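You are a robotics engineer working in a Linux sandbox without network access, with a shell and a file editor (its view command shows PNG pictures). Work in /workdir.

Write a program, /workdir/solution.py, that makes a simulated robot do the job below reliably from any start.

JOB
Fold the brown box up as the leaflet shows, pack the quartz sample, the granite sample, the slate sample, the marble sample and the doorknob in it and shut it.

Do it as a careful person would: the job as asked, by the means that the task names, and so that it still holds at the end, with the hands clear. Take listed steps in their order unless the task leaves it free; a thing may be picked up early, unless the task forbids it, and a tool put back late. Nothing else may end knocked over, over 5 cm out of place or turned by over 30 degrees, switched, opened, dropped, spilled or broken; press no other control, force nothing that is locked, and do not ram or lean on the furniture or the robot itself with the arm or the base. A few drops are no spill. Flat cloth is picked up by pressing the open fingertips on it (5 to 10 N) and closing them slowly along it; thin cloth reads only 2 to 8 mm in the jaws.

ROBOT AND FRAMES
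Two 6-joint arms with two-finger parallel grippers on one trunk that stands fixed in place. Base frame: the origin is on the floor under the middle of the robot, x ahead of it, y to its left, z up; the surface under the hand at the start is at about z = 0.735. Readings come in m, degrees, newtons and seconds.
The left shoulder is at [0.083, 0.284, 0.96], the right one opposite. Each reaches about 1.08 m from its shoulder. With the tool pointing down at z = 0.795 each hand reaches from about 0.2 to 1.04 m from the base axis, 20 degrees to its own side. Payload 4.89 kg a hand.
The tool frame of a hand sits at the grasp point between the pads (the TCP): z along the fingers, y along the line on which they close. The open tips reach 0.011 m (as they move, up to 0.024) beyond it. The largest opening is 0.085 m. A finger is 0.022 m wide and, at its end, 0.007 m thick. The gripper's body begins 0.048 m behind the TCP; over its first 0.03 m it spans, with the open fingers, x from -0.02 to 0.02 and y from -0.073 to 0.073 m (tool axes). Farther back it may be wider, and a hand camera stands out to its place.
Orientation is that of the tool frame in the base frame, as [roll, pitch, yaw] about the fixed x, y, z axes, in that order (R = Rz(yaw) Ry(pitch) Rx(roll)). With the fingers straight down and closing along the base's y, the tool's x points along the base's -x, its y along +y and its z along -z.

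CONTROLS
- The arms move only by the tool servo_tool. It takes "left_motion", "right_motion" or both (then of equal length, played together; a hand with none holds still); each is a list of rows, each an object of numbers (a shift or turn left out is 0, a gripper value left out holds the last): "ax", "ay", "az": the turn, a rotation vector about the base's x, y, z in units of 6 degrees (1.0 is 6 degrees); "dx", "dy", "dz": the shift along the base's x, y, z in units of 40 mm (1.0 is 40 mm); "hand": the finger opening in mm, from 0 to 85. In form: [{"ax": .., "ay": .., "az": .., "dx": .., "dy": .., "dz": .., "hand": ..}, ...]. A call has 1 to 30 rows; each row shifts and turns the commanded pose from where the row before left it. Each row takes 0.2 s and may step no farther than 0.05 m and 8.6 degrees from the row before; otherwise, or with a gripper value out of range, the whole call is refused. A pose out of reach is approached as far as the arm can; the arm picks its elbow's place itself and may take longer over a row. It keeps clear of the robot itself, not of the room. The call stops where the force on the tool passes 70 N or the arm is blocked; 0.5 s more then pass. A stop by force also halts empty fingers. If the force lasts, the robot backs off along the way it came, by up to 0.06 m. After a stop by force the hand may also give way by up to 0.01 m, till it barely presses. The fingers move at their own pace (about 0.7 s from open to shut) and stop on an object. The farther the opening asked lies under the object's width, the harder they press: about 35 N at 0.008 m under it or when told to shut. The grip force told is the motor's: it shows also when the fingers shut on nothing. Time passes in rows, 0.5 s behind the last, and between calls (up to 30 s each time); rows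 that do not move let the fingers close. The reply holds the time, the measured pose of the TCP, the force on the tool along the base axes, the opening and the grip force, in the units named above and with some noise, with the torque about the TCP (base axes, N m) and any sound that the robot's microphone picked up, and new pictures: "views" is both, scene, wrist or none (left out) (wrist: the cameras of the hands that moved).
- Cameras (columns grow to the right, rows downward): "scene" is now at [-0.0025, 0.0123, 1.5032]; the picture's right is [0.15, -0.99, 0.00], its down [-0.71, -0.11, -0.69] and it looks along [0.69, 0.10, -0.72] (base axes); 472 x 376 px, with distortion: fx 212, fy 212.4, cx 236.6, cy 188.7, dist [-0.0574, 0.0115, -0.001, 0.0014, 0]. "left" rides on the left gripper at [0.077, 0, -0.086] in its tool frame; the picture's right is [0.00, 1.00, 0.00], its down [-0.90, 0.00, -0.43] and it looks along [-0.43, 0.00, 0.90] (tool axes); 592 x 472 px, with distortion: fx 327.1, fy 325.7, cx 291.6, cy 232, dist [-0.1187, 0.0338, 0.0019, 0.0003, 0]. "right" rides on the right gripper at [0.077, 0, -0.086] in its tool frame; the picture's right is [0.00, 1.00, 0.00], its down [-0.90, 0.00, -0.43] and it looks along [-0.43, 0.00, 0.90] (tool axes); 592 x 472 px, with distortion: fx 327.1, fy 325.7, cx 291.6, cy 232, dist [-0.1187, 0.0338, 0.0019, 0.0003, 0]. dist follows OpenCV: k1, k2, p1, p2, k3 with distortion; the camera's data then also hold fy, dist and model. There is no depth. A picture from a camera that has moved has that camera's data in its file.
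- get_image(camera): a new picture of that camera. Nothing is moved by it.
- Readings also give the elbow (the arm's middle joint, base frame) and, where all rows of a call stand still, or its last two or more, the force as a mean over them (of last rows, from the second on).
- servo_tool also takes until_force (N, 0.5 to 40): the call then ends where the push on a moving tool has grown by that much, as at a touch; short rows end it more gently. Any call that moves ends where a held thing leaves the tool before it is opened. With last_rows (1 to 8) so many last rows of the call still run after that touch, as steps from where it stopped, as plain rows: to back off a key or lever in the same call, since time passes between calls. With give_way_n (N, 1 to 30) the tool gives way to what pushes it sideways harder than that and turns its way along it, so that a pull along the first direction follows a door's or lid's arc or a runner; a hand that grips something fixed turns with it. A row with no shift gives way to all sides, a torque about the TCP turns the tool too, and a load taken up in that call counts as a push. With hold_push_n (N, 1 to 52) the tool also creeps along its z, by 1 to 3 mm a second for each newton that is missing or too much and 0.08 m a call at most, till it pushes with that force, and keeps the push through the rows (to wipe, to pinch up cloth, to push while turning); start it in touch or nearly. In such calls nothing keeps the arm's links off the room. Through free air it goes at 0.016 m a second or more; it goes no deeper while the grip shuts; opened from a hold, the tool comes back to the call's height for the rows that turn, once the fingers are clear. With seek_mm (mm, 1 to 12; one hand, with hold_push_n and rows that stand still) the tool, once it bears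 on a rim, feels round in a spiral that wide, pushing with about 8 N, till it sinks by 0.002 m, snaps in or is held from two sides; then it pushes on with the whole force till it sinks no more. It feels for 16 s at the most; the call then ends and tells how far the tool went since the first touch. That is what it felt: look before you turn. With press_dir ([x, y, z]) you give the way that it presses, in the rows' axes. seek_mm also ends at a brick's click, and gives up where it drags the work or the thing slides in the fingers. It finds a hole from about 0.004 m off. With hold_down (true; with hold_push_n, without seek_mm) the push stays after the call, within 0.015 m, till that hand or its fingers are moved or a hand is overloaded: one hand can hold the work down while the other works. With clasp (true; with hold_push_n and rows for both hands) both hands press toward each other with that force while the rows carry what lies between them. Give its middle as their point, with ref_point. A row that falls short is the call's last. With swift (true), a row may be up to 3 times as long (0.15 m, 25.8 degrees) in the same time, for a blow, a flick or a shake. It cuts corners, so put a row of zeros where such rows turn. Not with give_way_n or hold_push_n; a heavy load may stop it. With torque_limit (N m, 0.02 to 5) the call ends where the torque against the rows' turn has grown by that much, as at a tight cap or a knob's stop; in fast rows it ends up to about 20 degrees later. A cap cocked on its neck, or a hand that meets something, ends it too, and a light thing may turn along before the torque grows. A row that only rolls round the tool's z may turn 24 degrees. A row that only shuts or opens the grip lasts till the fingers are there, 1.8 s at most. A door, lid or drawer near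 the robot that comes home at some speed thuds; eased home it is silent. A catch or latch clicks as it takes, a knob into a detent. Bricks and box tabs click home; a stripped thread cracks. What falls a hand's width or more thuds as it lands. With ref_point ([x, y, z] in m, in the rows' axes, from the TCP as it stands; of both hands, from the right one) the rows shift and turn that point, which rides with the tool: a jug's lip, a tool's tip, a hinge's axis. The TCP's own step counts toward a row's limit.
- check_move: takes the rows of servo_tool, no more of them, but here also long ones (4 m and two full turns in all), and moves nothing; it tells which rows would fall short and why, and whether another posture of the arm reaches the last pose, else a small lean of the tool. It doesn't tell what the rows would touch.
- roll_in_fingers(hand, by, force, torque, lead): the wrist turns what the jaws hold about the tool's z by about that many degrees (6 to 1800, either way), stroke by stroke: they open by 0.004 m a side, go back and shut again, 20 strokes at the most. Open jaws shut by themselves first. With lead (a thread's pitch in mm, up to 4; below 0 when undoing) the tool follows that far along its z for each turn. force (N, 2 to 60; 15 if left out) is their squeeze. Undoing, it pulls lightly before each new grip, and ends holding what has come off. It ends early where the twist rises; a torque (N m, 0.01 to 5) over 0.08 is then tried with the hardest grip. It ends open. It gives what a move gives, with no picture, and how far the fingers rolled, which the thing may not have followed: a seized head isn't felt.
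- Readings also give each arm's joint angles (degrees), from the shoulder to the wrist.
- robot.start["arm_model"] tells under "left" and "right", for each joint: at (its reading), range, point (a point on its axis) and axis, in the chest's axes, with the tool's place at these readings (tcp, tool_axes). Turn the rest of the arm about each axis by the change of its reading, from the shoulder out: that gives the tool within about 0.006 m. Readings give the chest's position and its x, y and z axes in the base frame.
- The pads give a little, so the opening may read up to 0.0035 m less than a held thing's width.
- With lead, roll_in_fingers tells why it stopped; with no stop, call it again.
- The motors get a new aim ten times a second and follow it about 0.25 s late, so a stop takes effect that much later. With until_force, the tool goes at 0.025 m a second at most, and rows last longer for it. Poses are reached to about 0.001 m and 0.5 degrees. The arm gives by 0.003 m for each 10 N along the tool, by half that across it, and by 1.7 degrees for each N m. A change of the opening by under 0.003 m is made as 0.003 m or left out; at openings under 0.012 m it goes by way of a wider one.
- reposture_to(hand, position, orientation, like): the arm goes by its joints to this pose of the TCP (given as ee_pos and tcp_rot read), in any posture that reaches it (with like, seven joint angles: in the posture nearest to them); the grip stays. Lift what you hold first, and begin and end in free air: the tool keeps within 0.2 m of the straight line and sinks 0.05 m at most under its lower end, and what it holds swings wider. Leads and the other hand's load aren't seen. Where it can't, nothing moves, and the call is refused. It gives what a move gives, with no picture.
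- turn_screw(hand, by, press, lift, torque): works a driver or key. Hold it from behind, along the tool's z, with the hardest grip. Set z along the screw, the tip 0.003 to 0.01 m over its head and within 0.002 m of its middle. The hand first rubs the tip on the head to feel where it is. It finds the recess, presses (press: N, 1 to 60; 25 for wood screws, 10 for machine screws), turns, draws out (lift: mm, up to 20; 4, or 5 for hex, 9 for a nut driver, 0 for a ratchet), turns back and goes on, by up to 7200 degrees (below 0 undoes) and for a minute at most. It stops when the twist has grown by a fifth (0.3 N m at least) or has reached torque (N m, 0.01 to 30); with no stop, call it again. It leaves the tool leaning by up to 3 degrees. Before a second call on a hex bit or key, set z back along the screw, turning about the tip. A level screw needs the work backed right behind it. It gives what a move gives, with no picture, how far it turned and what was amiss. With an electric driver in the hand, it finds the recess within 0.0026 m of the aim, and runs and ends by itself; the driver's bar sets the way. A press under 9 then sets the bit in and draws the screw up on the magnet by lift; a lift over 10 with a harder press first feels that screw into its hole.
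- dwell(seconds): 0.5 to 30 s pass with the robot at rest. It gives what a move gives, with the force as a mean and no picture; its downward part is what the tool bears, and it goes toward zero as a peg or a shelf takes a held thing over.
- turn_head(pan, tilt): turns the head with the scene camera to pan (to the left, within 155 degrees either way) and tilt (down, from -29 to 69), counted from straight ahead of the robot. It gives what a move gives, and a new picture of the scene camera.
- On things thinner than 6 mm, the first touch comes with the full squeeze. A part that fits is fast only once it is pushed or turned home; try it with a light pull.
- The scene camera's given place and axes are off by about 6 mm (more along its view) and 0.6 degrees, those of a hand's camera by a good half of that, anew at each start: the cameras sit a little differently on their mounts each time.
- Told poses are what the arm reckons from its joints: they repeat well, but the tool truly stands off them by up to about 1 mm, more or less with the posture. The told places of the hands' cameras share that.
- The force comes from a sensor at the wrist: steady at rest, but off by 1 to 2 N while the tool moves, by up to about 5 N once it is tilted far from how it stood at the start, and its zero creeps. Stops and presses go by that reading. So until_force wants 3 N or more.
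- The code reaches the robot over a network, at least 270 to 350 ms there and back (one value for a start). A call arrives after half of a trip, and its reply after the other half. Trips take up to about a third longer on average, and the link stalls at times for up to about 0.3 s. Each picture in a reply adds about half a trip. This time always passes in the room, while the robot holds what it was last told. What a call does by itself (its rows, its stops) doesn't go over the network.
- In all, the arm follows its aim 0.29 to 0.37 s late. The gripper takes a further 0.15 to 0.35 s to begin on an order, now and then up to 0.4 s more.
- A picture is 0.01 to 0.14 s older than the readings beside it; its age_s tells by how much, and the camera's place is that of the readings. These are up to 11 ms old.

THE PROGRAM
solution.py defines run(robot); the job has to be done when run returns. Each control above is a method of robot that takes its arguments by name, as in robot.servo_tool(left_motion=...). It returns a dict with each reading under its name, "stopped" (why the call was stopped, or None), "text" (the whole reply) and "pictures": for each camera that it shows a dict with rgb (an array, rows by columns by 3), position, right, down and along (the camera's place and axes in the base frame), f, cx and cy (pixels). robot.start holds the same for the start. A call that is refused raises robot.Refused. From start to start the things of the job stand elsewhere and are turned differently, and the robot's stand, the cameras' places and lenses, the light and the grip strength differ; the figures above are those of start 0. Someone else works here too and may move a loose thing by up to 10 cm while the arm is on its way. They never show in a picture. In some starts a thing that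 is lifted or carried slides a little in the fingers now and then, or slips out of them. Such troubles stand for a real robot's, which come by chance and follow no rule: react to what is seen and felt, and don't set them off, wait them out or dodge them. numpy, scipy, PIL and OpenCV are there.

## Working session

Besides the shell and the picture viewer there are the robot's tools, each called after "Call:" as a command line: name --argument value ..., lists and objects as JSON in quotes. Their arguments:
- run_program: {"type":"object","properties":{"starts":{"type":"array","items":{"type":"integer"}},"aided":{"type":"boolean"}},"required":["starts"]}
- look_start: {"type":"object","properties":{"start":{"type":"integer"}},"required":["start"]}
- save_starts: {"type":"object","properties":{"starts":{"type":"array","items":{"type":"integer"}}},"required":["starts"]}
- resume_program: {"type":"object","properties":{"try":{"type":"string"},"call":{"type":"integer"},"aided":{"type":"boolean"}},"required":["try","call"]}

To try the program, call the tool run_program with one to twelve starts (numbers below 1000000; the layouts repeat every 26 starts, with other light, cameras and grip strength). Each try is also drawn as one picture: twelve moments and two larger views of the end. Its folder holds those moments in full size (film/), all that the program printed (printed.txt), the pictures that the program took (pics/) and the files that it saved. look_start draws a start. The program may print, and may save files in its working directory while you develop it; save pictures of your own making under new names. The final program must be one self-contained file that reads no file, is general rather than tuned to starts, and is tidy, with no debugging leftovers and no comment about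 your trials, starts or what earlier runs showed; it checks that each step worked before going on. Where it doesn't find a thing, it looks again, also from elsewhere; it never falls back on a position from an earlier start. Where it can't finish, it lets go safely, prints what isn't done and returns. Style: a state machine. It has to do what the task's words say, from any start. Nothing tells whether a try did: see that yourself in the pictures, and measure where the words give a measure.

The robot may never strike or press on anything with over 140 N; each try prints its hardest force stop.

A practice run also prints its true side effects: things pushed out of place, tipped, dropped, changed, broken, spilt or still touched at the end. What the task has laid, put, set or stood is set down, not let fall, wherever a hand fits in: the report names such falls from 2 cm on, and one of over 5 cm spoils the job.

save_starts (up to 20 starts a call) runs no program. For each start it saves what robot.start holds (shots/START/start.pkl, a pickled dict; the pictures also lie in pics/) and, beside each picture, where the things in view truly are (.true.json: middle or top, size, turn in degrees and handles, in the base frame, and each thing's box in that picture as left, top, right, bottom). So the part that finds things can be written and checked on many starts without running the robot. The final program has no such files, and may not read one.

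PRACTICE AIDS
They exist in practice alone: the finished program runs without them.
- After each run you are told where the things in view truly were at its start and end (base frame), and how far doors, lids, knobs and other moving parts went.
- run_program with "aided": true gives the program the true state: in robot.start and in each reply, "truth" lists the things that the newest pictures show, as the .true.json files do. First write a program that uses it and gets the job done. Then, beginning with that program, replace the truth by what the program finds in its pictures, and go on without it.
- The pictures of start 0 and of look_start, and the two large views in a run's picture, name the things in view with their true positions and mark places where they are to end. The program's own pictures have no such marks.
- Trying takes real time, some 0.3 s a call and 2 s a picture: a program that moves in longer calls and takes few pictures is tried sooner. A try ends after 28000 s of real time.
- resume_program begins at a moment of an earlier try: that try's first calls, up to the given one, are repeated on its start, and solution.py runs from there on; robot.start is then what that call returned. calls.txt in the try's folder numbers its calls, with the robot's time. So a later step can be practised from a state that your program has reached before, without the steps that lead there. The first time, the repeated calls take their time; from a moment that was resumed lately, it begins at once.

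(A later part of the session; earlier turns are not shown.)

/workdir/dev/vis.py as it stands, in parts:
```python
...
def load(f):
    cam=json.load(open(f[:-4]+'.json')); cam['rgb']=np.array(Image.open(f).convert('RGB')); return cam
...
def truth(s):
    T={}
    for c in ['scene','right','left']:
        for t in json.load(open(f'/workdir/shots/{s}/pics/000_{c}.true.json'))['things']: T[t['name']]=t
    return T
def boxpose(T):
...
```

```bash
cd /workdir; for r in 020 021 022 023 024 026; do echo == $r; cut -c1-210 runs/${r}_start0/printed.txt; done
```

```text
== 020
box [674. 248. 735.] -3.4
#3 drag L[-81.6  25.9  37. ] f[ 0.  -0.7 -0.3] w85.1 | Ls=0 Rs=0 Lfe=0 Rfe? Rbe=0 b[-72 -19   2] stopped in row 2 (left hand): the held thing left the tool; the comman
box [601. 233. 735.] -0.8
#28 ears | Ls=82 Rs=84 Lfe? Rfe=80 Rbe=-29 b[2 1 1]
box [603. 234. 735.] -0.6
#30 nudge R[ 89.4 -50.4  38.7] f[10.2 -1.3  1. ] w0.0 | Ls=82 Rs=92 Lfe=85 Rfe=80 Rbe=-29 b[-1  0  1]
#31 off R[115.1 -49.1  85.4] f[ 0.7 -0.9  0.6] w0.0 | Ls=82 Rs=91 Lfe=85 Rfe=80 Rbe=-29 b[-1  0  1]
#33 nudge R[-87.3 -50.1  36.6] f[-6.5 -1.6 -1.8] w0.0 | Ls=92 Rs=91 Lfe=85 Rfe=80 Rbe=-29 b[0 0 1]
#34 off R[-105.8  -49.5   84.7] f[ 0.6 -0.4  1.7] w0.0 | Ls=90 Rs=91 Lfe=85 Rfe=80 Rbe=-29 b[0 0 1]
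#37 edge R[-66.7 -96.7  76.6] f[ 0.6 -1.6  2.2] w0.0 | Ls=88 Rs=85 Lfe=89 Rfe? F=86 T=5 I=4 b[0 0 1]
#38 off R[-102.1 -154.4   85.4] f[-1.2 -0.4  1.6] w0.0 | Ls=88 Rs=85 Lfe=85 Rfe=81 F? T=1 I=1 b[0 0 1]
#40 A R[-15.  -70.2  56.2] f[ 1.  -5.1  3.5] w47.3 | Ls=87 Rs=83 Lfe=94 Rfe=93 F=91 T=32 I=13 b[0 0 1]
#41 B R[-14.9 -66.8  47.7] f[ 2.3 -3.8  3.6] w46.8 | Ls=87 Rs=84 Lfe=96 Rfe=96 F=91 T=55 I=12 b[0 0 1]
#42 C R[-14.5 -64.2  40.2] f[ 1.  -3.5  2.7] w46.8 | Ls=87 Rs=86 Lfe=96 Rfe=98 F=91 T=74 I=12 b[0 0 1]
#43 D R[-14.5 -61.2  33.7] f[ 0.  -3.5  5.6] w47.6 | Ls=89 Rs=89 Lfe=95 Rfe=96 F=91 T=86 I=19 b[0 0 1]
#44 E R[-14.4 -64.7  27.6] f[-0.2 -2.8  4.7] w36.4 | Ls=90 Rs=90 Lfe=93 Rfe=93 F=91 T=98 I=24 b[0 0 1]
#45 F R[-14.2 -69.2  24.2] f[ 1.3 -3.   5.9] w27.7 | Ls=90 Rs=90 Lfe=92 Rfe=92 F=91 T=98 I=44 b[0 0 1]
#46 H R[-14.3 -74.4  24.1] f[2.7 3.9 4.6] w18.5 | Ls=90 Rs=90 Lfe=90 Rfe=90 F=89 T=96 I=64 b[0 0 1]
#47 open R[-15.3 -77.5  22.6] f[0.4 1.  1.4] w40.3 | Ls=90 Rs=90 Lfe=90 Rfe=90 F=88 T=95 I=52 b[0 0 1]
#48 up R[-15.1 -78.1 129.8] f[ 0.1 -0.2 -1.1] w40.3 | Ls=90 Rs=90 Lfe=87 Rfe? F=52 T=56 I=33 b[0 0 1]
== 021
box [603. 234. 735.] -0.9
#1 down R[-13.6 -64.8  16.2] f[-0.4 -0.8 -0.4] w36.4 | Ls=90 Rs=90 Lfe=92 Rfe=92 F=91 T=98 I=40 b[0 0 1] stopped in row 4 (right hand): the held thing left the tool; the comma
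#2 24 R[-14.8 -69.3   5.6] f[0.5 1.4 1.5] w27.2 | Ls=90 Rs=90 Lfe=90 Rfe=90 F=90 T=97 I=60 b[0 0 1] stopped in row 9 (right hand): the held thing left the tool; the comma
[] 11.0
#3 H R[-14.9 -78.4   6.3] f[ 1.1 -1.8  3.1] w9.2 | Ls=90 Rs=90 Lfe=90 Rfe=90 F=90 T=71 I=109 b[1 0 1]
[] 27.5
#4 H2 R[-15.  -78.4   6.3] f[ 2.6 -2.  -2.3] w9.2 | Ls=90 Rs=90 Lfe=90 Rfe=90 F=90 T=72 I=108 b[0 0 1]
[] 27.6
#5 open R[-15.4 -78.4   7.1] f[ 0.5 -0.1 -1.1] w30.0 | Ls=90 Rs=90 Lfe=90 Rfe=90 F=90 T=76 I=102 b[0 0 1]
#6 up R[-15.7 -78.7 130.4] f[ 0.6  0.  -0.8] w30.5 | Ls=90 Rs=90 Lfe=90 Rfe? F=90 T=77 I=102 b[0 0 1]
== 022
box [603. 234. 735.] -0.9
#2 press R[-14.7 -78.4  51.5] f[-2.3 -0.4  2.4] w0.0 | Ls=90 Rs=90 Lfe=90 Rfe=90 F=90 T=81 I=98 b[0 0 1] heard: click, click
#3 press R[-14.6 -78.1  51.2] f[-3.3 -1.1  6.4] w0.0 | Ls=90 Rs=90 Lfe=90 Rfe=90 F=90 T=81 I=98 b[0 0 1]
['clock: 165.4', 'chest position: [-0.0008, -0.0003, 0.9599]', 'chest axes: [[1.0, 0.0, 0.0009], [0.0, 1.0, 0.0004], [-0.0009, -0.0004, 1.0]]', 'head pan, tilt: [8.4, 46.1]']
#4 press R[-14.7 -77.5  51.1] f[-1.8 -0.8 12.1] w0.0 | Ls=90 Rs=90 Lfe=90 Rfe=90 F=90 T=81 I=98 b[0 0 1]
#5 up R[-14.9 -78.2  79.7] f[ 0.8  0.  -0.8] w0.0 | Ls=90 Rs=90 Lfe=90 Rfe=90 F=90 T=81 I=98 b[0 0 1]
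#6 look R[  0.1 -39.9 109.3] f[-0.2  0.1 -0.4] w59.9 | Ls=90 Rs=90 Lfe=90 Rfe? F=90 T=81 I=98 b[0 0 1]
== 023
box [603. 234. 735.] -0.9
box [599. 139. 735.] -0.4
#9 press R[0.4 4.9 2.6] f[-8.4 -5.9 34.4] w0.0 | Lbe=-24 Rbe=-29 B=0 lid? Lw? Rw? fl? b[0 0 1]
#11 ear L[-59.6  46.3  26.5] f[4.  2.8 1. ] w0.0 | Lbe=172 Rbe=-29 B=0 lid? Lw? Rw? fl? b[0 0 1]
#12 off L[-52.8 105.5  85.2] f[0.5 0.5 0.5] w0.0 | Lbe=92 Rbe=-29 B=0 lid? Lw? Rw? fl? b[0 0 1]
#14 ear L[60.  46.2 24.7] f[-1.6  1.9  0.4] w0.0 | Lbe=92 Rbe=172 B=0 lid? Lw? Rw? fl? b[1 0 1]
#15 off L[ 53.1 105.7  84.5] f[0.9 0.9 0.9] w0.0 | Lbe=92 Rbe=91 B=0 lid? Lw? Rw? fl? b[1 0 1]
#16 ears L[  0.6 150.3 149.9] f[0.2 0.6 0.1] w0.0 | Lbe=92 Rbe=91 B=0 lid? Lw? Rw? fl? b[1 0 1]
#18 edge L[-82.1  65.1 235.3] f[3.1 2.2 1.1] w0.0 | Lbe=92 Rbe=91 B=0 lid? Lw? Rw? fl? b[1 0 1]
#19 off L[-117.5  177.4  232.3] f[3.7 2.1 0.8] w0.0 | Lbe=92 Rbe=91 B=0 lid? Lw? Rw? fl? b[1 1 1]
#23 press R[  0.3 189.9   5.1] f[-5.  -6.1 35.1] w0.0 | Lbe=92 Rbe=91 B=-0 lid=0 Lw=0 Rw=0 fl=0 b[1 1 2]
#25 near L[-31.8 224.2 173.2] f[1.  0.6 0.5] w0.0 | Lbe=92 Rbe=91 B=-0 lid=0 Lw=0 Rw=0 fl=0 b[1 1 2]
#26 dwell | Lbe=92 Rbe=91 B=-0 lid=0 Lw=0 Rw=0 fl=0 b[1 1 2]
#27 off L[-74.7 222.  240.5] f[4.1 2.9 1.5] w0.0 | Lbe=92 Rbe=91 B=-0 lid=0 Lw=0 Rw=0 fl=0 b[1 1 2]
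#30 preload L[110.6 229.7 173.8] f[-0.4 -0.3 -0.8] w40.0 | Lbe=92 Rbe=91 B=-0 lid=0 Lw=0 Rw=0 fl=0 b[1 1 2]
#31 first L[103.9 229.1 195.3] f[-0.4 -0.8 -1.1] w40.0 | Lbe=92 Rbe=91 B=-0 lid=0 Lw=0 Rw=0 fl=0 b[1 1 2]
#34 back L[131.2 229.7 179.9] f[-0.3 -0.5 -0.5] w24.1 | Lbe=92 Rbe=91 B=-0 lid=0 Lw=0 Rw=0 fl=0 b[1 1 2]
#35 over L[ 56.8 229.4 178.8] f[-0.5 -1.5 -0.4] w24.1 | Lbe=92 Rbe=91 B=-0 lid=0 Lw=0 Rw=0 fl=0 b[1 1 2]
#36 dwell | Lbe=92 Rbe=91 B=-0 lid=0 Lw=0 Rw=0 fl=0 b[1 1 2]
#37 off L[125.  229.3 239.1] f[-0.3 -1.6 -0.8] w24.1 | Lbe=92 Rbe=91 B=-0 lid=0 Lw=0 Rw=0 fl=0 b[1 1 2]
#40 preload L[ 22.3 284.8 173.6] f[-0.3 -0.4 -0.3] w40.0 | Lbe=92 Rbe=91 B=-0 lid=0 Lw=0 Rw=0 fl=0 b[1 1 2]
#41 first L[ 22.2 279.2 194.4] f[-0.6 -0.2 -0.1] w40.0 | Lbe=92 Rbe=91 B=-0 lid=0 Lw=0 Rw=0 fl=0 b[1 1 2]
#44 back L[ 22.3 305.3 179.5] f[-0.1 -0.3  0. ] w24.1 | Lbe=92 Rbe=91 B=-0 lid=0 Lw=0 Rw=0 fl=0 b[1 1 2]
#45 over L[ 22.2 232.6 178.8] f[-0.3 -0.7  0.1] w24.1 | Lbe=92 Rbe=91 B=-0 lid=0 Lw=0 Rw=0 fl=0 b[1 1 2]
#46 dwell | Lbe=92 Rbe=91 B=-0 lid=0 Lw=0 Rw=0 fl=0 b[1 1 2]
#47 off L[ 22.5 299.8 238.3] f[-0.2 -0.1  0.1] w24.1 | Lbe=92 Rbe=91 B=-0 lid=0 Lw=0 Rw=0 fl=0 b[1 1 2]
#48 free | Lbe=92 Rbe=91 B=-0 lid=0 Lw=0 Rw=0 fl=0 b[1 1 2]
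== 024
box [600. 139. 735.] -0.8
#1 ears L[-40.1 230.3 170.1] f[ 0.3 -0.6 -0.5] w0.0 | Lbe=92 Rbe=91 B=0 lid? Lw? Rw? fl? b[0 0 1]
#3 raise L[-92.8  66.  169.2] f[0.9 2.1 0.9] w0.0 | Lbe? Rbe=91 B=89 lid? Lw=0 Rw? fl? b[0 1 1]
#4 let L[-92.3 246.6  64.4] f[1.3 0.9 1.2] w0.0 | Lbe=92 Rbe=91 B? lid? Lw=0 Rw? fl? b[0 1 1]
#5 away L[-92.6 346.2 143.8] f[0.8 0.6 0.8] w0.0 | Lbe=92 Rbe=91 B=34 lid? Lw? Rw? fl? b[0 1 1]
#9 press R[ -0.4 190.2   5.1] f[-5.5 -5.9 34.6] w0.0 | Lbe=91 Rbe=91 B=28 lid=0 Lw=0 Rw=0 fl=0 b[ 0 11 40]
#12 over L[-24.4 234.4  14. ] f[0.4 0.8 5.3] w40.3 | Lbe=91 Rbe=91 B=28 lid=0 Lw=172 Rw=0 fl=0 b[ 0 11 40]
#13 dwell | Lbe=91 Rbe=91 B=28 lid=0 Lw=172 Rw=0 fl=0 b[ 1 11 40]
#14 off L[-93.3 234.3  72.1] f[1.6 1.  0.5] w40.0 | Lbe=91 Rbe=91 B=28 lid=0 Lw=102 Rw=0 fl=0 b[ 1 11 40]
#17 preload L[ 91.1 234.5   3.7] f[16.  -0.9 -0.5] w42.3 | Lbe=91 Rbe=91 B=28 lid=0 Lw=102 Rw=2 fl=0 b[ 1 11 40]
#18 first L[ 83.  234.7  25.9] f[12.5 -0.2  2.9] w42.0 | Lbe=91 Rbe=91 B=28 lid=0 Lw=102 Rw=37 fl=0 b[ 1 11 40]
#22 over L[ 31.3 234.7   8.8] f[ 0.5 -0.3  5.1] w24.1 | Lbe=91 Rbe=91 B=28 lid=0 Lw=102 Rw=172 fl=0 b[ 1 11 40]
#23 dwell | Lbe=91 Rbe=91 B=28 lid=0 Lw=102 Rw=172 fl=0 b[ 1 11 40]
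#24 off L[ 99.4 234.1  66.5] f[-0.3 -1.2 -0.7] w24.1 | Lbe=91 Rbe=91 B=28 lid=0 Lw=102 Rw=101 fl=0 b[ 1 11 40]
#27 preload L[  0.4 301.6   3.3] f[ 0.6 19.   0.2] w42.8 | Lbe=91 Rbe=91 B=28 lid=0 Lw=102 Rw=101 fl=1 b[ 1 11 40]
#28 first L[  0.2 293.6  26.3] f[-1.2 13.9  6.1] w42.0 | Lbe=91 Rbe=91 B=28 lid=0 Lw=102 Rw=101 fl=37 b[ 1 11 40]
#32 over L[  0.4 243.3   8.9] f[0.6 1.9 7.4] w24.1 | Lbe=91 Rbe=91 B=28 lid=0 Lw=102 Rw=101 fl=172 b[ 1 11 40]
#33 dwell | Lbe=91 Rbe=91 B=28 lid=0 Lw=102 Rw=101 fl=172 b[ 1 11 40]
#34 off L[  0.  310.   66.4] f[ 0.  -0.4  0.1] w24.1 | Lbe=91 Rbe=91 B=28 lid=0 Lw=102 Rw=101 fl=99 b[ 1 11 40]
#36 free R[ -0.5  -1.1 109.5] f[1.6 0.7 0.6] w0.0 | Lbe=91 Rbe=91 B? lid? Lw? Rw? fl=99 b[1 0 1]
== 026
box [601. 150. 735.] -0.8
#9 flap | B=28 lid=0 Lw=102 Rw=101 fl=68 b[ 1 11 40]
box [601. 139. 735.] -1.2
LEFT 15 stopped in row 4 (ri [0.026]
#48 grip R[ 238.5 -191.2   12.1] f[ 0.  -0.3  0. ] w31.6 | B? lid=-0 Lw=102 Rw=101 fl=68 b[ 0 -1  1]
27.8 [0.833, -0.057, 0.754]
#49 carry R[-0.9 60.1 22.4] f[ 1.1  0.  -0.5] w31.6 | B=31 lid? Lw? Rw? fl=68 b[ 0 -1  1]
box [601. 138. 735.] -1.2
#56 stage1 L[  0.  -49.4 108.9] f[1.  2.2 1.2] w0.0 | B? lid=66 Lw=102 Rw=101 fl=68 b[0 0 1]
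#57 free L[ -0.1 142.4 110.5] f[1.5 1.7 1.1] w70.3 | B=51 lid=34 Lw=102 Rw=101 fl=68 b[0 0 1]
#58 two L[-0.  57.9 51. ] f[0.6 1.8 1.9] w70.3 R[   0.2 -116.3   79.1] f[ 1.6 -0.7 -0.5] w0.0 | B=90 lid=63 Lw? Rw=101 fl=68 b[0 0 1]
#59 push R[  0.9 -68.   62.1] f[ 0.1 -8.5  2.1] w0.0 | B=84 lid=70 Lw? Rw? fl=106 b[0 1 1]
#60 74 L[ 0.2 58.4 50.2] f[-1.   5.7 14.5] w72.8 R[  0.8 -70.8  56.5] f[  0.  -10.4  -0.9] w0.0 | B=85 lid=72 Lw? Rw? fl=104 b[0 1 1]
LEFT 61 stopped in row 3 (le [0.0703, 0.0]
#62 80 L[ 0.4 54.6 45.1] f[1.3 3.9 7.8] w71.7 R[  0.7 -73.   53.7] f[ 2.3 -2.3 -2.8] w0.0 | B=90 lid=75 Lw? Rw? fl=115 b[0 1 1]
#63 out R[   0.3 -116.3   97.7] f[ 0.8  0.  -1.6] w0.0 | B=90 lid=78 Lw=101 Rw=101 fl=97 b[0 1 1]
#64 91 L[ 0.4 51.5 35.9] f[0.1 1.3 2.4] w70.3 | B=90 lid=89 Lw=101 Rw=101 fl? b[0 1 1]
#65 free L[  0.   84.6 107.3] f[-0.3  0.7  0.7] w70.3 | B=87 lid=88 Lw? Rw? fl=90 b[0 1 1]
#67 home R[  0.2 -54.9  50.2] f[ 1.2 -1.   0.8] w0.0 | B=88 lid=93 Lw=101 Rw? fl=86 b[0 1 1]
#68 off R[  0.1 -55.1  99.8] f[ 1.1  0.  -0.2] w0.0 | B=88 lid=93 Lw? Rw? fl=86 b[0 1 1]
#69 dwell | B=88 lid=93 Lw? Rw? fl=86 b[0 1 1]
```

```bash
cd /workdir; for r in 020 021 022 023 024; do echo "== $r"; sed -n '/^def run/,$p' runs/${r}_start0/solution.py; done; sed -n '/^def drag/,/^Rr/p' runs/020_start0/solution.py | head -10
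```

```text
== 020
def run(robot):
    b=B(robot); b.show='Ls Rs Lfe Rfe Rbe'.split(); q=b.rep
    drag(b,'left',594,228,0)
    b.rep=lambda *a: None
    b.move(left=[([140,60,120],DOWN,40)])
    hold(b,'right',[-18,-30],Rr,35)
    foldflap(b,'left',[76.5,30],X,48,10,1,165,8)
    lift(b,'right',60)
    b.move(right=[([-140,-60,100],rot(Y,-50)@DOWN,0)],left=[([20,40,75],Rl,0)])
    hold(b,'left',[10,40],Rl,35)
    nearside(b,'right',167,8,-40)
    foldear(b,'right',-1,-1,RS,160)
    foldear(b,'right',1,-1,RS,160)
    b.rep=q; b.rep('ears',[]); b.setbox()
    nudge(b,'right',1,RS); nudge(b,'right',-1,RS)
    b.show='Ls Rs Lfe Rfe F T I'.split()
    b.move(right=[([-20,-120,110],rot(X,10)@DOWN,0)],views='both')
    edgelift(b,'right',-1,85)
    roll(b)
== 021
def run(robot):
    b=B(robot); u=-15
    b.cmd['right']=b.tcp(*fing([u,-83.1,22],rot(X,10)@DOWN,36,-1)); b.w['right']=36
    def snd(): print([l for l in b.last['text'].split('\n') if 'sound' in l or 'click' in l or 'heard' in l], b.last['right_gripper_force'])
    b.move(right=[fing([u,-83.1,5],DOWN,36,-1)],step=4,astep=3,still=2,tag='down')
    b.move(right=[fing([u,-83.1,5],DOWN,24,-1)],step=2,still=3,tag='24'); snd()
    b.move(right=[([u,-77,5],DOWN,0)],step=2,still=6,tag='H',views='wrist'); snd()
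    b.move(right=[([u,-78,7],DOWN,0)],step=1,still=6,tag='H2'); snd()
    b.move(right=[([u,-78.2,7],DOWN,30)],still=5,tag='open')
    b.move(right=[([u,-78.2,130],DOWN,30)],still=5,tag='up',views='wrist')
== 022
def run(robot):
    b=B(robot); u=-15
    b.move(right=[([u,-78.2,60],DOWN,0)],still=4)
    for z in (50,48,45):
        b.move(right=[([u,-78.2,z],DOWN,0)],step=2,still=3,tag='press')
        if z==48: print([l[:150] for l in b.last['text'].split('\n') if not l.startswith(('left','right','truth'))])
    b.move(right=[([u,-78.2,80],DOWN,0)],still=3,tag='up')
    b.move(right=[([0,-40,110],rot(X,-20)@DOWN,60)],still=3,tag='look',views='wrist')
== 023
def run(robot):
    b=B(robot); u=-15; b.show='Lbe Rbe B lid Lw Rw fl'.split()
    b.move(right=[([u,-78.2,80],DOWN,30),([u,-78.2,15],DOWN,30)])
    b.move(right=[([u,-78.2,15],DOWN,0)],still=6)
    lift(b,'left',90)
    b.move(right=[([u-3,-78.2-95,15],DOWN,0)],step=12,still=2)
    b.move(right=[([u-3,-78.2-95,15],DOWN,30)],still=5); b.move(right=[([u,-170,90],DOWN,30)],views='both')
    b.setbox()
    b.move(left=[([-80,130,110],LS,0)])
    hold(b,'right',[0,5],rot(X,22)@DOWN,35,z=95)
    foldear(b,'left',-1,1,LS,174,r=34); foldear(b,'left',1,1,LS,174,r=34)
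    b.move(left=[([0,150,150],DOWN,0)],views='wrist',tag='ears')
    edgelift(b,'left',1,97,r=130,u=-99)
    lift(b,'right',110)
    RH=rot(Y,-10)@rot(X,35)@DOWN
    b.move(right=[([0,120,190],RH,0),([0,175,140],RH,0)])
    b.move(right=[([0,190,60],RH,0),([0,190,10],RH,0)],step=15); press(b,'right',35)
    nearside(b,'left',176,5,235,uh=-72,r=28,yaw=-20)
    b.move(left=[([-60,300,110],DOWN,40),([110,260,110],frame(-Z,X),40)])
    foldflap(b,'left',[72,235],X,39.5,12,1,178,5,d=10,first=40)
    b.move(left=[([60,330,100],DOWN,40)])
    foldflap(b,'left',[0,282.8],Y,38.7,12,1,178,5,d=10,first=40)
    lift(b,'right',150); b.rep('free',[])
== 024
def run(robot):
    b=B(robot); b.show='Lbe Rbe B lid Lw Rw fl'.split()
    b.move(left=[([-40,230,170],DOWN,0)],views='wrist',tag='ears')
    raiselid(b,-92,141.7,97)
    b.move(left=[lidpose(f,0,50,-92,141.7) for f in (80,65,50,35,25)],tag='let')
    p,R=b.tip('left'); b.move(left=[(p+[0,70,0],R,0),(p+[0,100,80],LS,0)],tag='away')
    lift(b,'right',110)
    RH=rot(Y,-10)@rot(X,35)@DOWN
    b.move(right=[([0,120,190],RH,0),([0,175,140],RH,0)])
    b.move(right=[([0,190,60],RH,0),([0,190,10],RH,0)],step=15); press(b,'right',35)
    b.move(left=[([-110,260,110],frame(-Z,X),40)])
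    foldflap(b,'left',[-72,235],-X,39.5,22,-1,178,5,d=10,first=0,pre=4)
    b.move(left=[([-110,260,110],frame(-Z,X),40),([110,260,110],frame(-Z,X),40)])
    foldflap(b,'left',[72,235],X,39.5,12,1,178,5,d=10,first=40)
    b.move(left=[([60,330,100],DOWN,40)])
    foldflap(b,'left',[0,282.8],Y,38.7,12,1,178,5,d=10,first=40)
    b.move(left=[([0,370,120],DOWN,0)])
    p,R=b.tip('right'); resync(b,'right')
    b.move(right=[(p+[0,-10,50],R,0),(p+[0,-60,130],R,0),([0,0,130],R,0)],tag='free')
def drag(b,h,x,y,yaw):
    p=np.array([0,50,0.])
    b.move(**{h:[(p+[0,0,60],DOWN,85),(p+[0,0,6],DOWN,85)]},tag='hover')
    Q=rot(Z,yaw); d=(np.array([x,y,735.])+Q@p)-(b.O+b.Q@p); n=int(max(np.linalg.norm(d)/6,abs(yaw-b.yaw)/2))+1
    rows=[dict(dx=0.)]*6+[dict(dx=d[0]/n/40,dy=d[1]/n/40,az=(yaw-b.yaw)/n/6)]*n+[dict(dx=0.)]*2
    b.last=b.r.servo_tool(**{h+'_motion':rows},hold_push_n=10); b.n+=1; b.upd(); resync(b,h); lift(b,h,40); b.rep('drag',[h]); b.setbox()
Rr=rot(X,40)@DOWN; Rl=rot(X,-35)@DOWN; RS=rot(Y,-15)@rot(X,30)@DOWN
```

View /workdir/runs/026_start0/film.png

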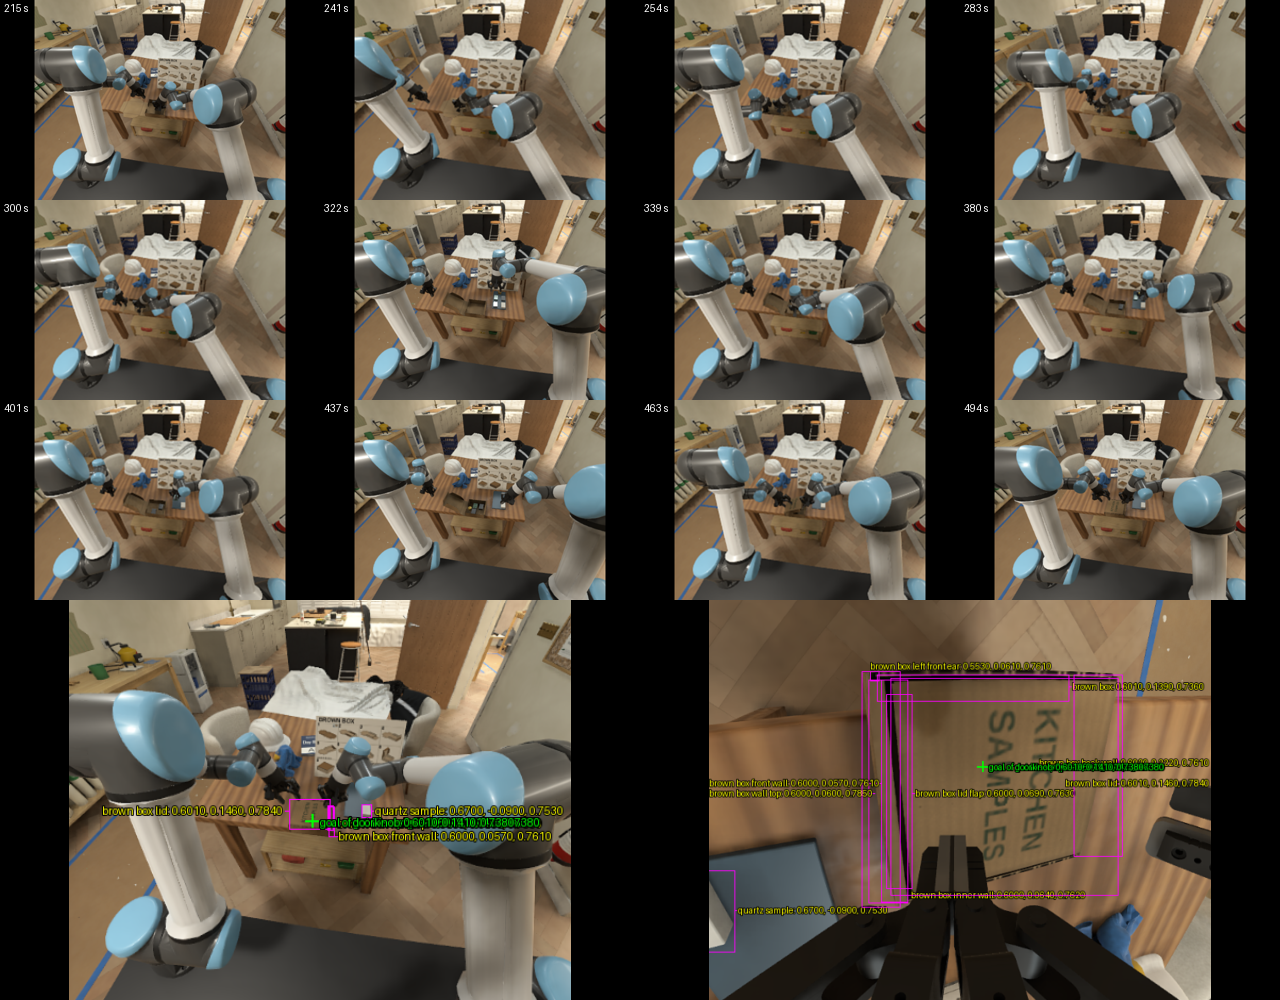

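View /workdir/start0/pics/000_scene.png

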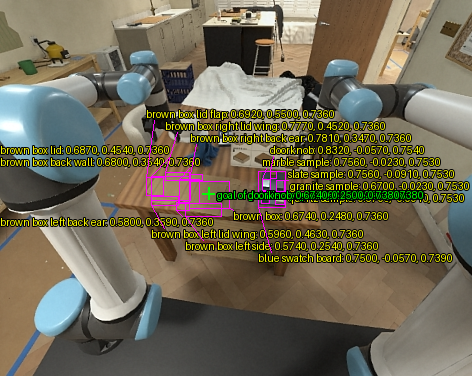

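View /workdir/shots/0/pics/000_left.png

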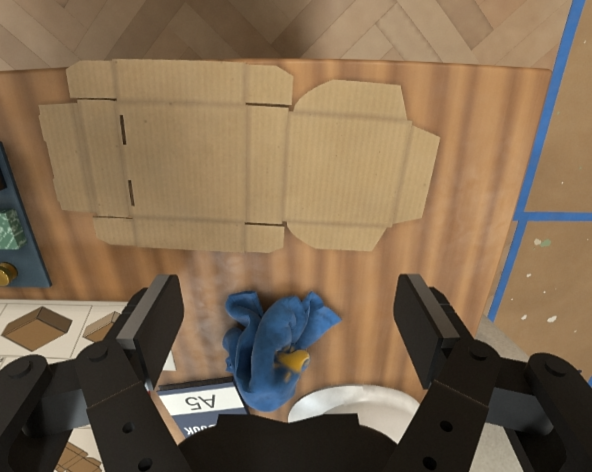

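```bash
cd /workdir; ls runs/02[0-6]_start0/pics/*.png | tr '\n' ' '; python3 - <<'E'
import pickle,numpy as np,sys
sys.path.insert(0,'dev'); from vis import *
for s in range(0,26,3):
    st=pickle.load(open(f'shots/{s}/start.pkl','rb')); T=truth(s)
    c=st['pictures']['left']
    print(s,st['left_ee_pos'],st['left_tcp_rot'],st['right_ee_pos'],st['right_tcp_rot'],T['brown box']['centre'],round(c['f'],1),c['rgb'].shape,st['chest position'])
print(st.keys()); print(c.keys()); print(T['brown box'],T['brown box lid'])
E
```

```text
runs/020_start0/pics/000_left.png runs/020_start0/pics/000_right.png runs/020_start0/pics/000_scene.png runs/020_start0/pics/051_right.png runs/020_start0/pics/051_scene.png runs/020_start0/pics/065_right.png runs/020_start0/pics/068_right.png runs/021_start0/pics/068_right.png runs/021_start0/pics/072_right.png runs/022_start0/pics/073_right.png runs/022_start0/pics/081_right.png runs/023_start0/pics/082_right.png runs/023_start0/pics/089_right.png runs/023_start0/pics/089_scene.png runs/023_start0/pics/101_left.png runs/024_start0/pics/104_left.png runs/024_start0/pics/105_left.png runs/025_start0/pics/150_right.png runs/025_start0/pics/150_scene.png runs/025_start0/pics/202_right.png runs/025_start0/pics/203_scene.png runs/026_start0/pics/149_right.png runs/026_start0/pics/149_scene.png runs/026_start0/pics/193_right.png runs/026_start0/pics/202_right.png runs/026_start0/pics/202_scene.png 0 [0.6531, 0.3835, 1.0529] [-180.0, 0.0, -180.0] [0.6019, -0.1737, 1.0533] [-180.0, 0.0, 179.9] [0.674, 0.248, 0.736] 327.1 (472, 592, 3) [-0.0, -0.0001, 0.9601]
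3 [0.5515, 0.098, 0.9933] [180.0, 0.0, 179.9] [0.564, -0.2834, 0.9861] [-180.0, 0.0, 180.0] [0.744, 0.085, 0.736] 327.1 (472, 592, 3) [0.0, 0.0001, 0.9599]
6 [0.6798, 0.3249, 1.0385] [180.0, 0.0, 180.0] [0.5197, -0.2114, 0.9906] [-180.0, 0.0, 179.9] [0.751, 0.173, 0.738] 327.1 (472, 592, 3) [-0.0001, 0.0, 0.96]
9 [0.6891, 0.2306, 0.9855] [180.0, 0.0, 180.0] [0.6051, -0.4102, 1.0315] [180.0, 0.0, 180.0] [0.772, 0.068, 0.736] 327.1 (472, 592, 3) [0.0, -0.0, 0.9601]
12 [0.6733, 0.2094, 0.9824] [-180.0, 0.0, -180.0] [0.612, -0.392, 1.0754] [-179.9, 0.0, 180.0] [0.737, 0.175, 0.736] 327.1 (472, 592, 3) [0.0003, 0.0, 0.96]
15 [0.6201, 0.1075, 1.0488] [-179.9, -0.1, -179.9] [0.6221, -0.4392, 1.0008] [-180.0, 0.0, 179.9] [0.793, 0.068, 0.736] 327.1 (472, 592, 3) [-0.0, 0.0001, 0.96]
18 [0.6782, 0.3086, 1.0415] [-180.0, -0.1, 180.0] [0.7206, -0.2913, 0.9718] [-180.0, 0.0, -180.0] [0.815, 0.201, 0.736] 327.1 (472, 592, 3) [0.0, -0.0001, 0.9601]
21 [0.6769, 0.3389, 1.0256] [180.0, 0.0, -180.0] [0.6818, -0.2298, 1.0136] [180.0, 0.0, 180.0] [0.855, 0.173, 0.736] 327.1 (472, 592, 3) [-0.0001, -0.0001, 0.96]
24 [0.5128, 0.2259, 1.0288] [-180.0, 0.0, -180.0] [0.6669, -0.3279, 0.9763] [-179.9, 0.0, 180.0] [0.698, 0.205, 0.737] 327.1 (472, 592, 3) [-0.0, 0.0, 0.9601]
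dict_keys(['stopped', 'text', 'clock', 'left_ee_pos', 'left_tcp_rot', 'left_ft_force', 'left_wrist_torque', 'left_opening', 'left_gripper_force', 'left_joint angles', 'left_elbow', 'right_ee_pos', 'right_tcp_rot', 'right_ft_force', 'right_wrist_torque', 'right_opening', 'right_gripper_force', 'right_joint angles', 'right_elbow', 'chest position', 'chest axes', 'head pan, tilt', 'pictures', 'arm_model'])
dict_keys(['position', 'right', 'down', 'along', 'f', 'cx', 'cy', 'fy', 'dist', 'model', 'age_s', 'rgb'])Traceback (most recent call last):
  File "<stdin>", line 7, in <module>
KeyError: 'brown box lid'
```

```bash
cd /workdir; python3 - <<'E'
import pickle,numpy as np,sys
sys.path.insert(0,'dev'); from vis import *
for s in range(0,26):
    st=pickle.load(open(f'shots/{s}/start.pkl','rb')); T=truth(s)
    c=st['pictures']['left']; r=st['pictures']['right']
    P={k[10:]:(t['centre'][2],t.get('now')) for k,t in T.items() if k.startswith('brown box ') and (abs(t['centre'][2]-.736)>.0011 or abs(t.get('now',0))>1)}
    print(s,T['brown box']['centre'],round(np.degrees(boxpose(T)[1])),T.get('blue swatch board',{}).get('centre'),T.get('blue swatch board',{}).get('foot_top_z'),c['f'],c['cx'],c['dist'][0],r['f'],P)
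print(T['brown box']); print([t for k,t in T.items() if k.startswith('brown box ')][0]); print(T.keys())
E
```

```text
Traceback (most recent call last):
  File "<stdin>", line 6, in <module>
KeyError: 'centre'
```

```bash
cd /workdir; python3 - <<'E'
from PIL import Image
fs=['020_start0/pics/051_right','022_start0/pics/081_right','023_start0/pics/089_right','024_start0/pics/105_left','026_start0/pics/149_right','026_start0/pics/193_right']
m=Image.new('RGB',(592*3,472*2))
for i,f in enumerate(fs): m.paste(Image.open(f'runs/{f}.png'),(592*(i%3),472*(i//3)))
m.save('dev/t.png')
E
```

```text
(no output)
```

View /workdir/dev/t.png

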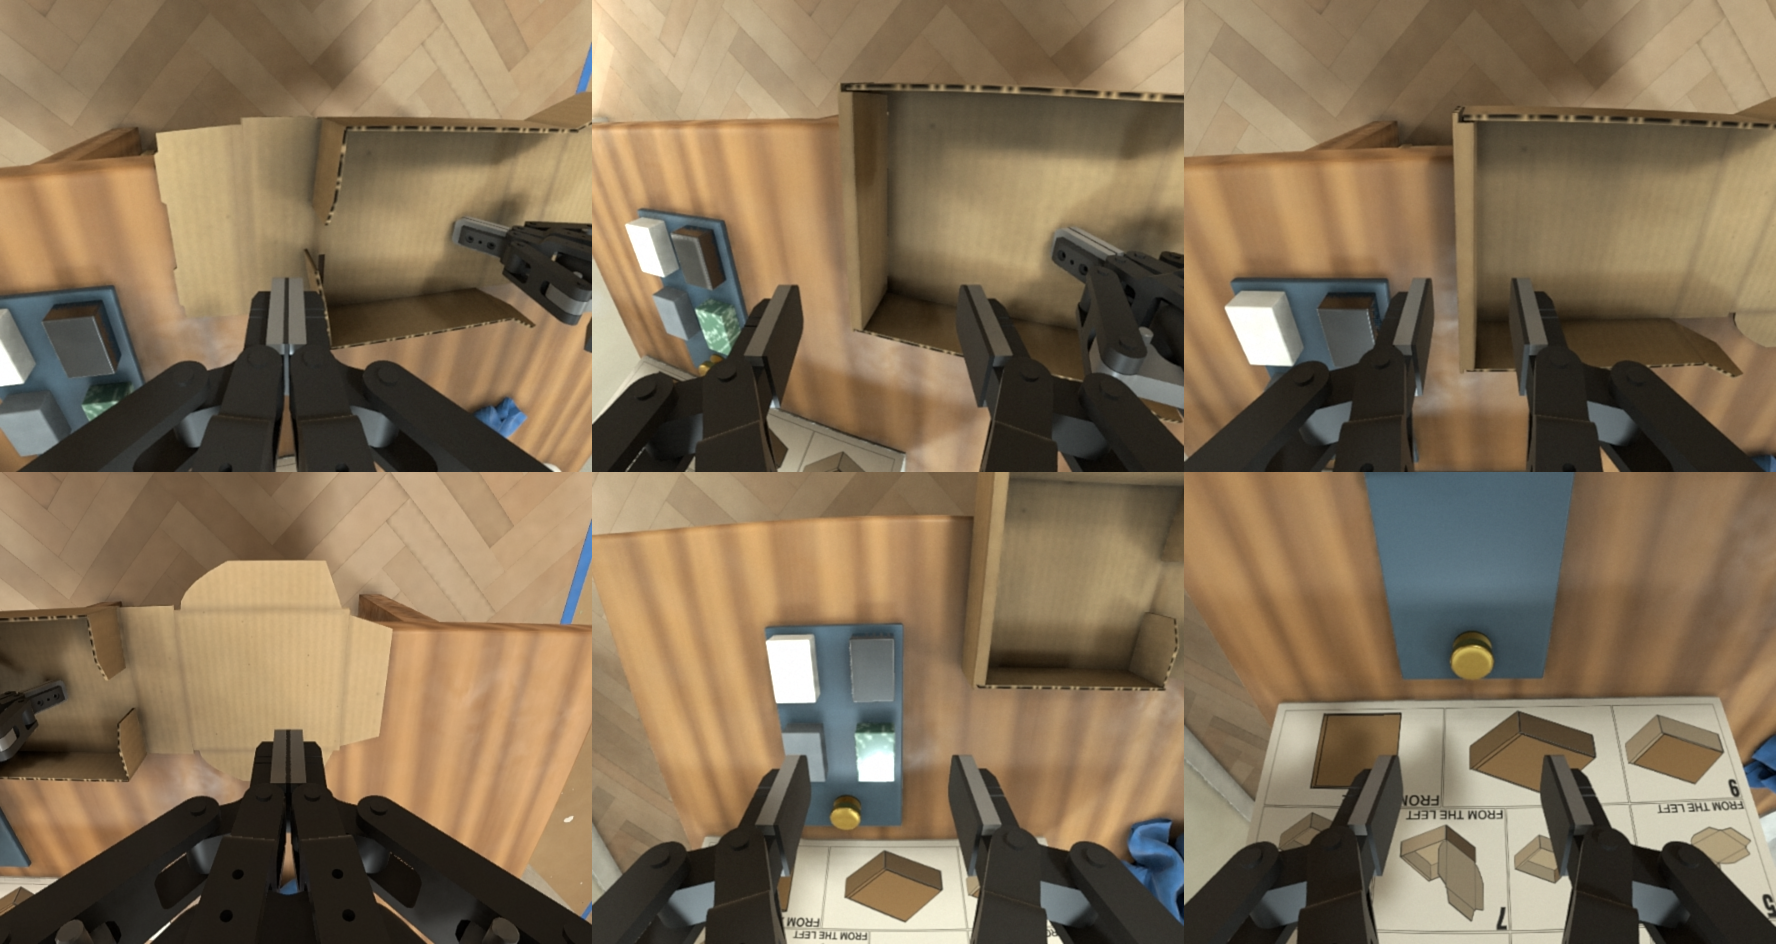

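```bash
cd /workdir; python3 - <<'E'
import pickle,numpy as np,sys
sys.path.insert(0,'dev'); from vis import *
for s in range(0,26):
    st=pickle.load(open(f'shots/{s}/start.pkl','rb')); T=truth(s)
    c=st['pictures']['left']; r=st['pictures']['right']
    P={k[10:]:(t['centre'][2],t.get('now')) for k,t in T.items() if k.startswith('brown box ') and 'centre' in t and (abs(t['centre'][2]-.736)>.0011 or abs(t.get('now',0))>1)}
    print(s,T['brown box']['centre'],T['brown box']['yaw'],T['brown box']['foot_top_z'],T.get('blue swatch board',{}).get('centre'),T.get('blue swatch board',{}).get('foot_top_z'),c['f'],c['cx'],c['dist'][0],r['f'],P)
print(T['brown box']); print([t for k,t in T.items() if k.startswith('brown box ')][:3]); print(T.keys())
E
```

```text
0 [0.674, 0.248, 0.736] -3.0 [0.735, 0.738] [0.75, -0.057, 0.739] [0.735, 0.743] 327.1 291.6 -0.1187 327.1 {}
1 [0.756, 0.144, 0.736] 7.0 [0.735, 0.738] [0.796, -0.169, 0.739] [0.735, 0.743] 327.1 291.6 -0.1187 327.1 {}
2 [0.729, 0.227, 0.736] 24.0 [0.735, 0.738] [0.8, -0.057, 0.739] [0.735, 0.743] 327.1 291.6 -0.1187 327.1 {}
3 [0.744, 0.085, 0.736] -2.0 [0.735, 0.738] [0.769, -0.216, 0.739] [0.735, 0.743] 327.1 291.6 -0.1187 327.1 {}
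4 [0.68, 0.141, 0.736] -2.0 [0.735, 0.738] [0.733, -0.158, 0.739] [0.735, 0.743] 327.1 291.6 -0.1187 327.1 {}
5 [0.794, 0.19, 0.738] -8.0 [0.736, 0.741] [0.8, -0.107, 0.739] [0.735, 0.743] 327.1 291.6 -0.1187 327.1 {'front wall': (0.738, -0.1), 'wall top': (0.738, -0.0), 'inner wall': (0.738, -0.0), 'back wall': (0.738, -0.2)}
6 [0.751, 0.173, 0.738] -10.0 [0.735, 0.74] [0.747, -0.111, 0.739] [0.735, 0.743] 327.1 291.6 -0.1187 327.1 {'back wall': (0.738, -0.1), 'lid': (0.738, -0.1), 'right back ear': (0.739, 0.8), 'right lid wing': (0.738, 0.0)}
7 [0.711, 0.074, 0.736] 6.0 [0.735, 0.738] None None 327.1 291.6 -0.1187 327.1 {}
8 [0.785, 0.161, 0.736] -3.0 [0.735, 0.738] [0.8, -0.107, 0.739] [0.735, 0.743] 327.1 291.6 -0.1187 327.1 {}
9 [0.772, 0.068, 0.736] -6.0 [0.735, 0.738] None None 327.1 291.6 -0.1187 327.1 {}
10 [0.869, 0.236, 0.738] -5.0 [0.735, 0.741] [0.85, -0.057, 0.739] [0.735, 0.743] 327.1 291.6 -0.1187 327.1 {'left back ear': (0.738, -0.0), 'back wall': (0.739, -0.7), 'front wall': (0.738, 0.3)}
11 [0.783, 0.152, 0.736] 6.0 [0.735, 0.738] None None 327.1 291.6 -0.1187 327.1 {}
12 [0.737, 0.175, 0.736] 16.0 [0.735, 0.738] None None 327.1 291.6 -0.1187 327.1 {}
13 [0.831, 0.189, 0.736] 16.0 [0.735, 0.738] [0.85, -0.157, 0.739] [0.735, 0.743] 327.1 291.6 -0.1187 327.1 {}
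14 [0.827, 0.178, 0.736] -8.0 [0.735, 0.738] None None 327.1 291.6 -0.1187 327.1 {}
15 [0.793, 0.068, 0.736] 8.0 [0.735, 0.738] [0.811, -0.211, 0.739] [0.735, 0.743] 327.1 291.6 -0.1187 327.1 {}
16 [0.775, 0.124, 0.736] -14.0 [0.735, 0.738] None None 327.1 291.6 -0.1187 327.1 {}
17 [0.777, 0.189, 0.738] -19.0 [0.735, 0.74] [0.795, -0.122, 0.739] [0.735, 0.743] 327.1 291.6 -0.1187 327.1 {'back wall': (0.738, 0.0)}
18 [0.815, 0.201, 0.736] 32.0 [0.735, 0.738] [0.822, -0.107, 0.739] [0.735, 0.743] 327.1 291.6 -0.1187 327.1 {}
19 [0.776, 0.3, 0.736] -1.0 [0.735, 0.738] None None 327.1 291.6 -0.1187 327.1 {}
20 [0.786, 0.23, 0.736] -5.0 [0.735, 0.738] [0.833, -0.12, 0.739] [0.735, 0.743] 327.1 291.6 -0.1187 327.1 {}
21 [0.855, 0.173, 0.736] 5.0 [0.735, 0.738] [0.884, -0.12, 0.739] [0.735, 0.743] 327.1 291.6 -0.1187 327.1 {}
22 [0.815, 0.239, 0.738] -11.0 [0.735, 0.741] None None 327.1 291.6 -0.1187 327.1 {'left back ear': (0.739, -0.0), 'back wall': (0.739, -0.9), 'lid': (0.738, -0.3)}
23 [0.797, 0.237, 0.736] 9.0 [0.735, 0.738] [0.821, -0.065, 0.739] [0.735, 0.743] 327.1 291.6 -0.1187 327.1 {}
24 [0.698, 0.205, 0.737] -31.0 [0.735, 0.738] [0.721, -0.126, 0.739] [0.735, 0.743] 327.1 291.6 -0.1187 327.1 {}
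25 [0.818, 0.257, 0.736] -2.0 [0.735, 0.738] None None 327.1 291.6 -0.1187 327.1 {}
{'name': 'brown box', 'centre': [0.818, 0.257, 0.736], 'size': [0.153, 0.163, 0.003], 'yaw': -2.0, 'tilt': 0, 'foot_top_z': [0.735, 0.738], 'box': [137, 197, 259, 295]}
[{'name': 'brown box inside', 'top': [0.818, 0.259, 0.738], 'size': [0.126, 0.126], 'yaw': -2.0}, {'name': 'brown box left back ear', 'centre': [0.721, 0.366, 0.736], 'handles': [[0.732, 0.386, 0.736]], 'moves': 'turns', 'axis': [1.0, -0.03, 0.0], 'pivot': [0.72, 0.339, 0.736], 'now': 0.0, 'shut_open': [90.0, 0.0], 'box': [253, 167, 296, 199]}, {'name': 'brown box left lid wing', 'centre': [0.735, 0.469, 0.736], 'handles': [[0.722, 0.481, 0.736]], 'moves': 'turns', 'axis': [0.03, 1.0, 0.0], 'pivot': [0.753, 0.466, 0.736], 'now': 0.0, 'shut_open': [90.0, 0.0], 'box': [297, 177, 400, 208]}]
dict_keys(['brown box', 'quartz sample', 'brown box inside', 'granite sample', 'slate sample', 'marble sample', 'doorknob', 'brown box left back ear', 'brown box left lid wing', 'brown box left side', 'brown box back wall', 'brown box lid', 'brown box lid flap', 'brown box left front ear', 'brown box right back ear', 'brown box right lid wing'])
```

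```bash
cd /workdir; python3 - <<'E'
from PIL import Image
m=Image.new('RGB',(592*3,472*2))
for i,s in enumerate([5,6,10,17,22,24]): m.paste(Image.open(f'shots/{s}/pics/000_left.png'),(592*(i%3),472*(i//3)))
m.save('dev/t.png')
E
```

```text
(no output)
```

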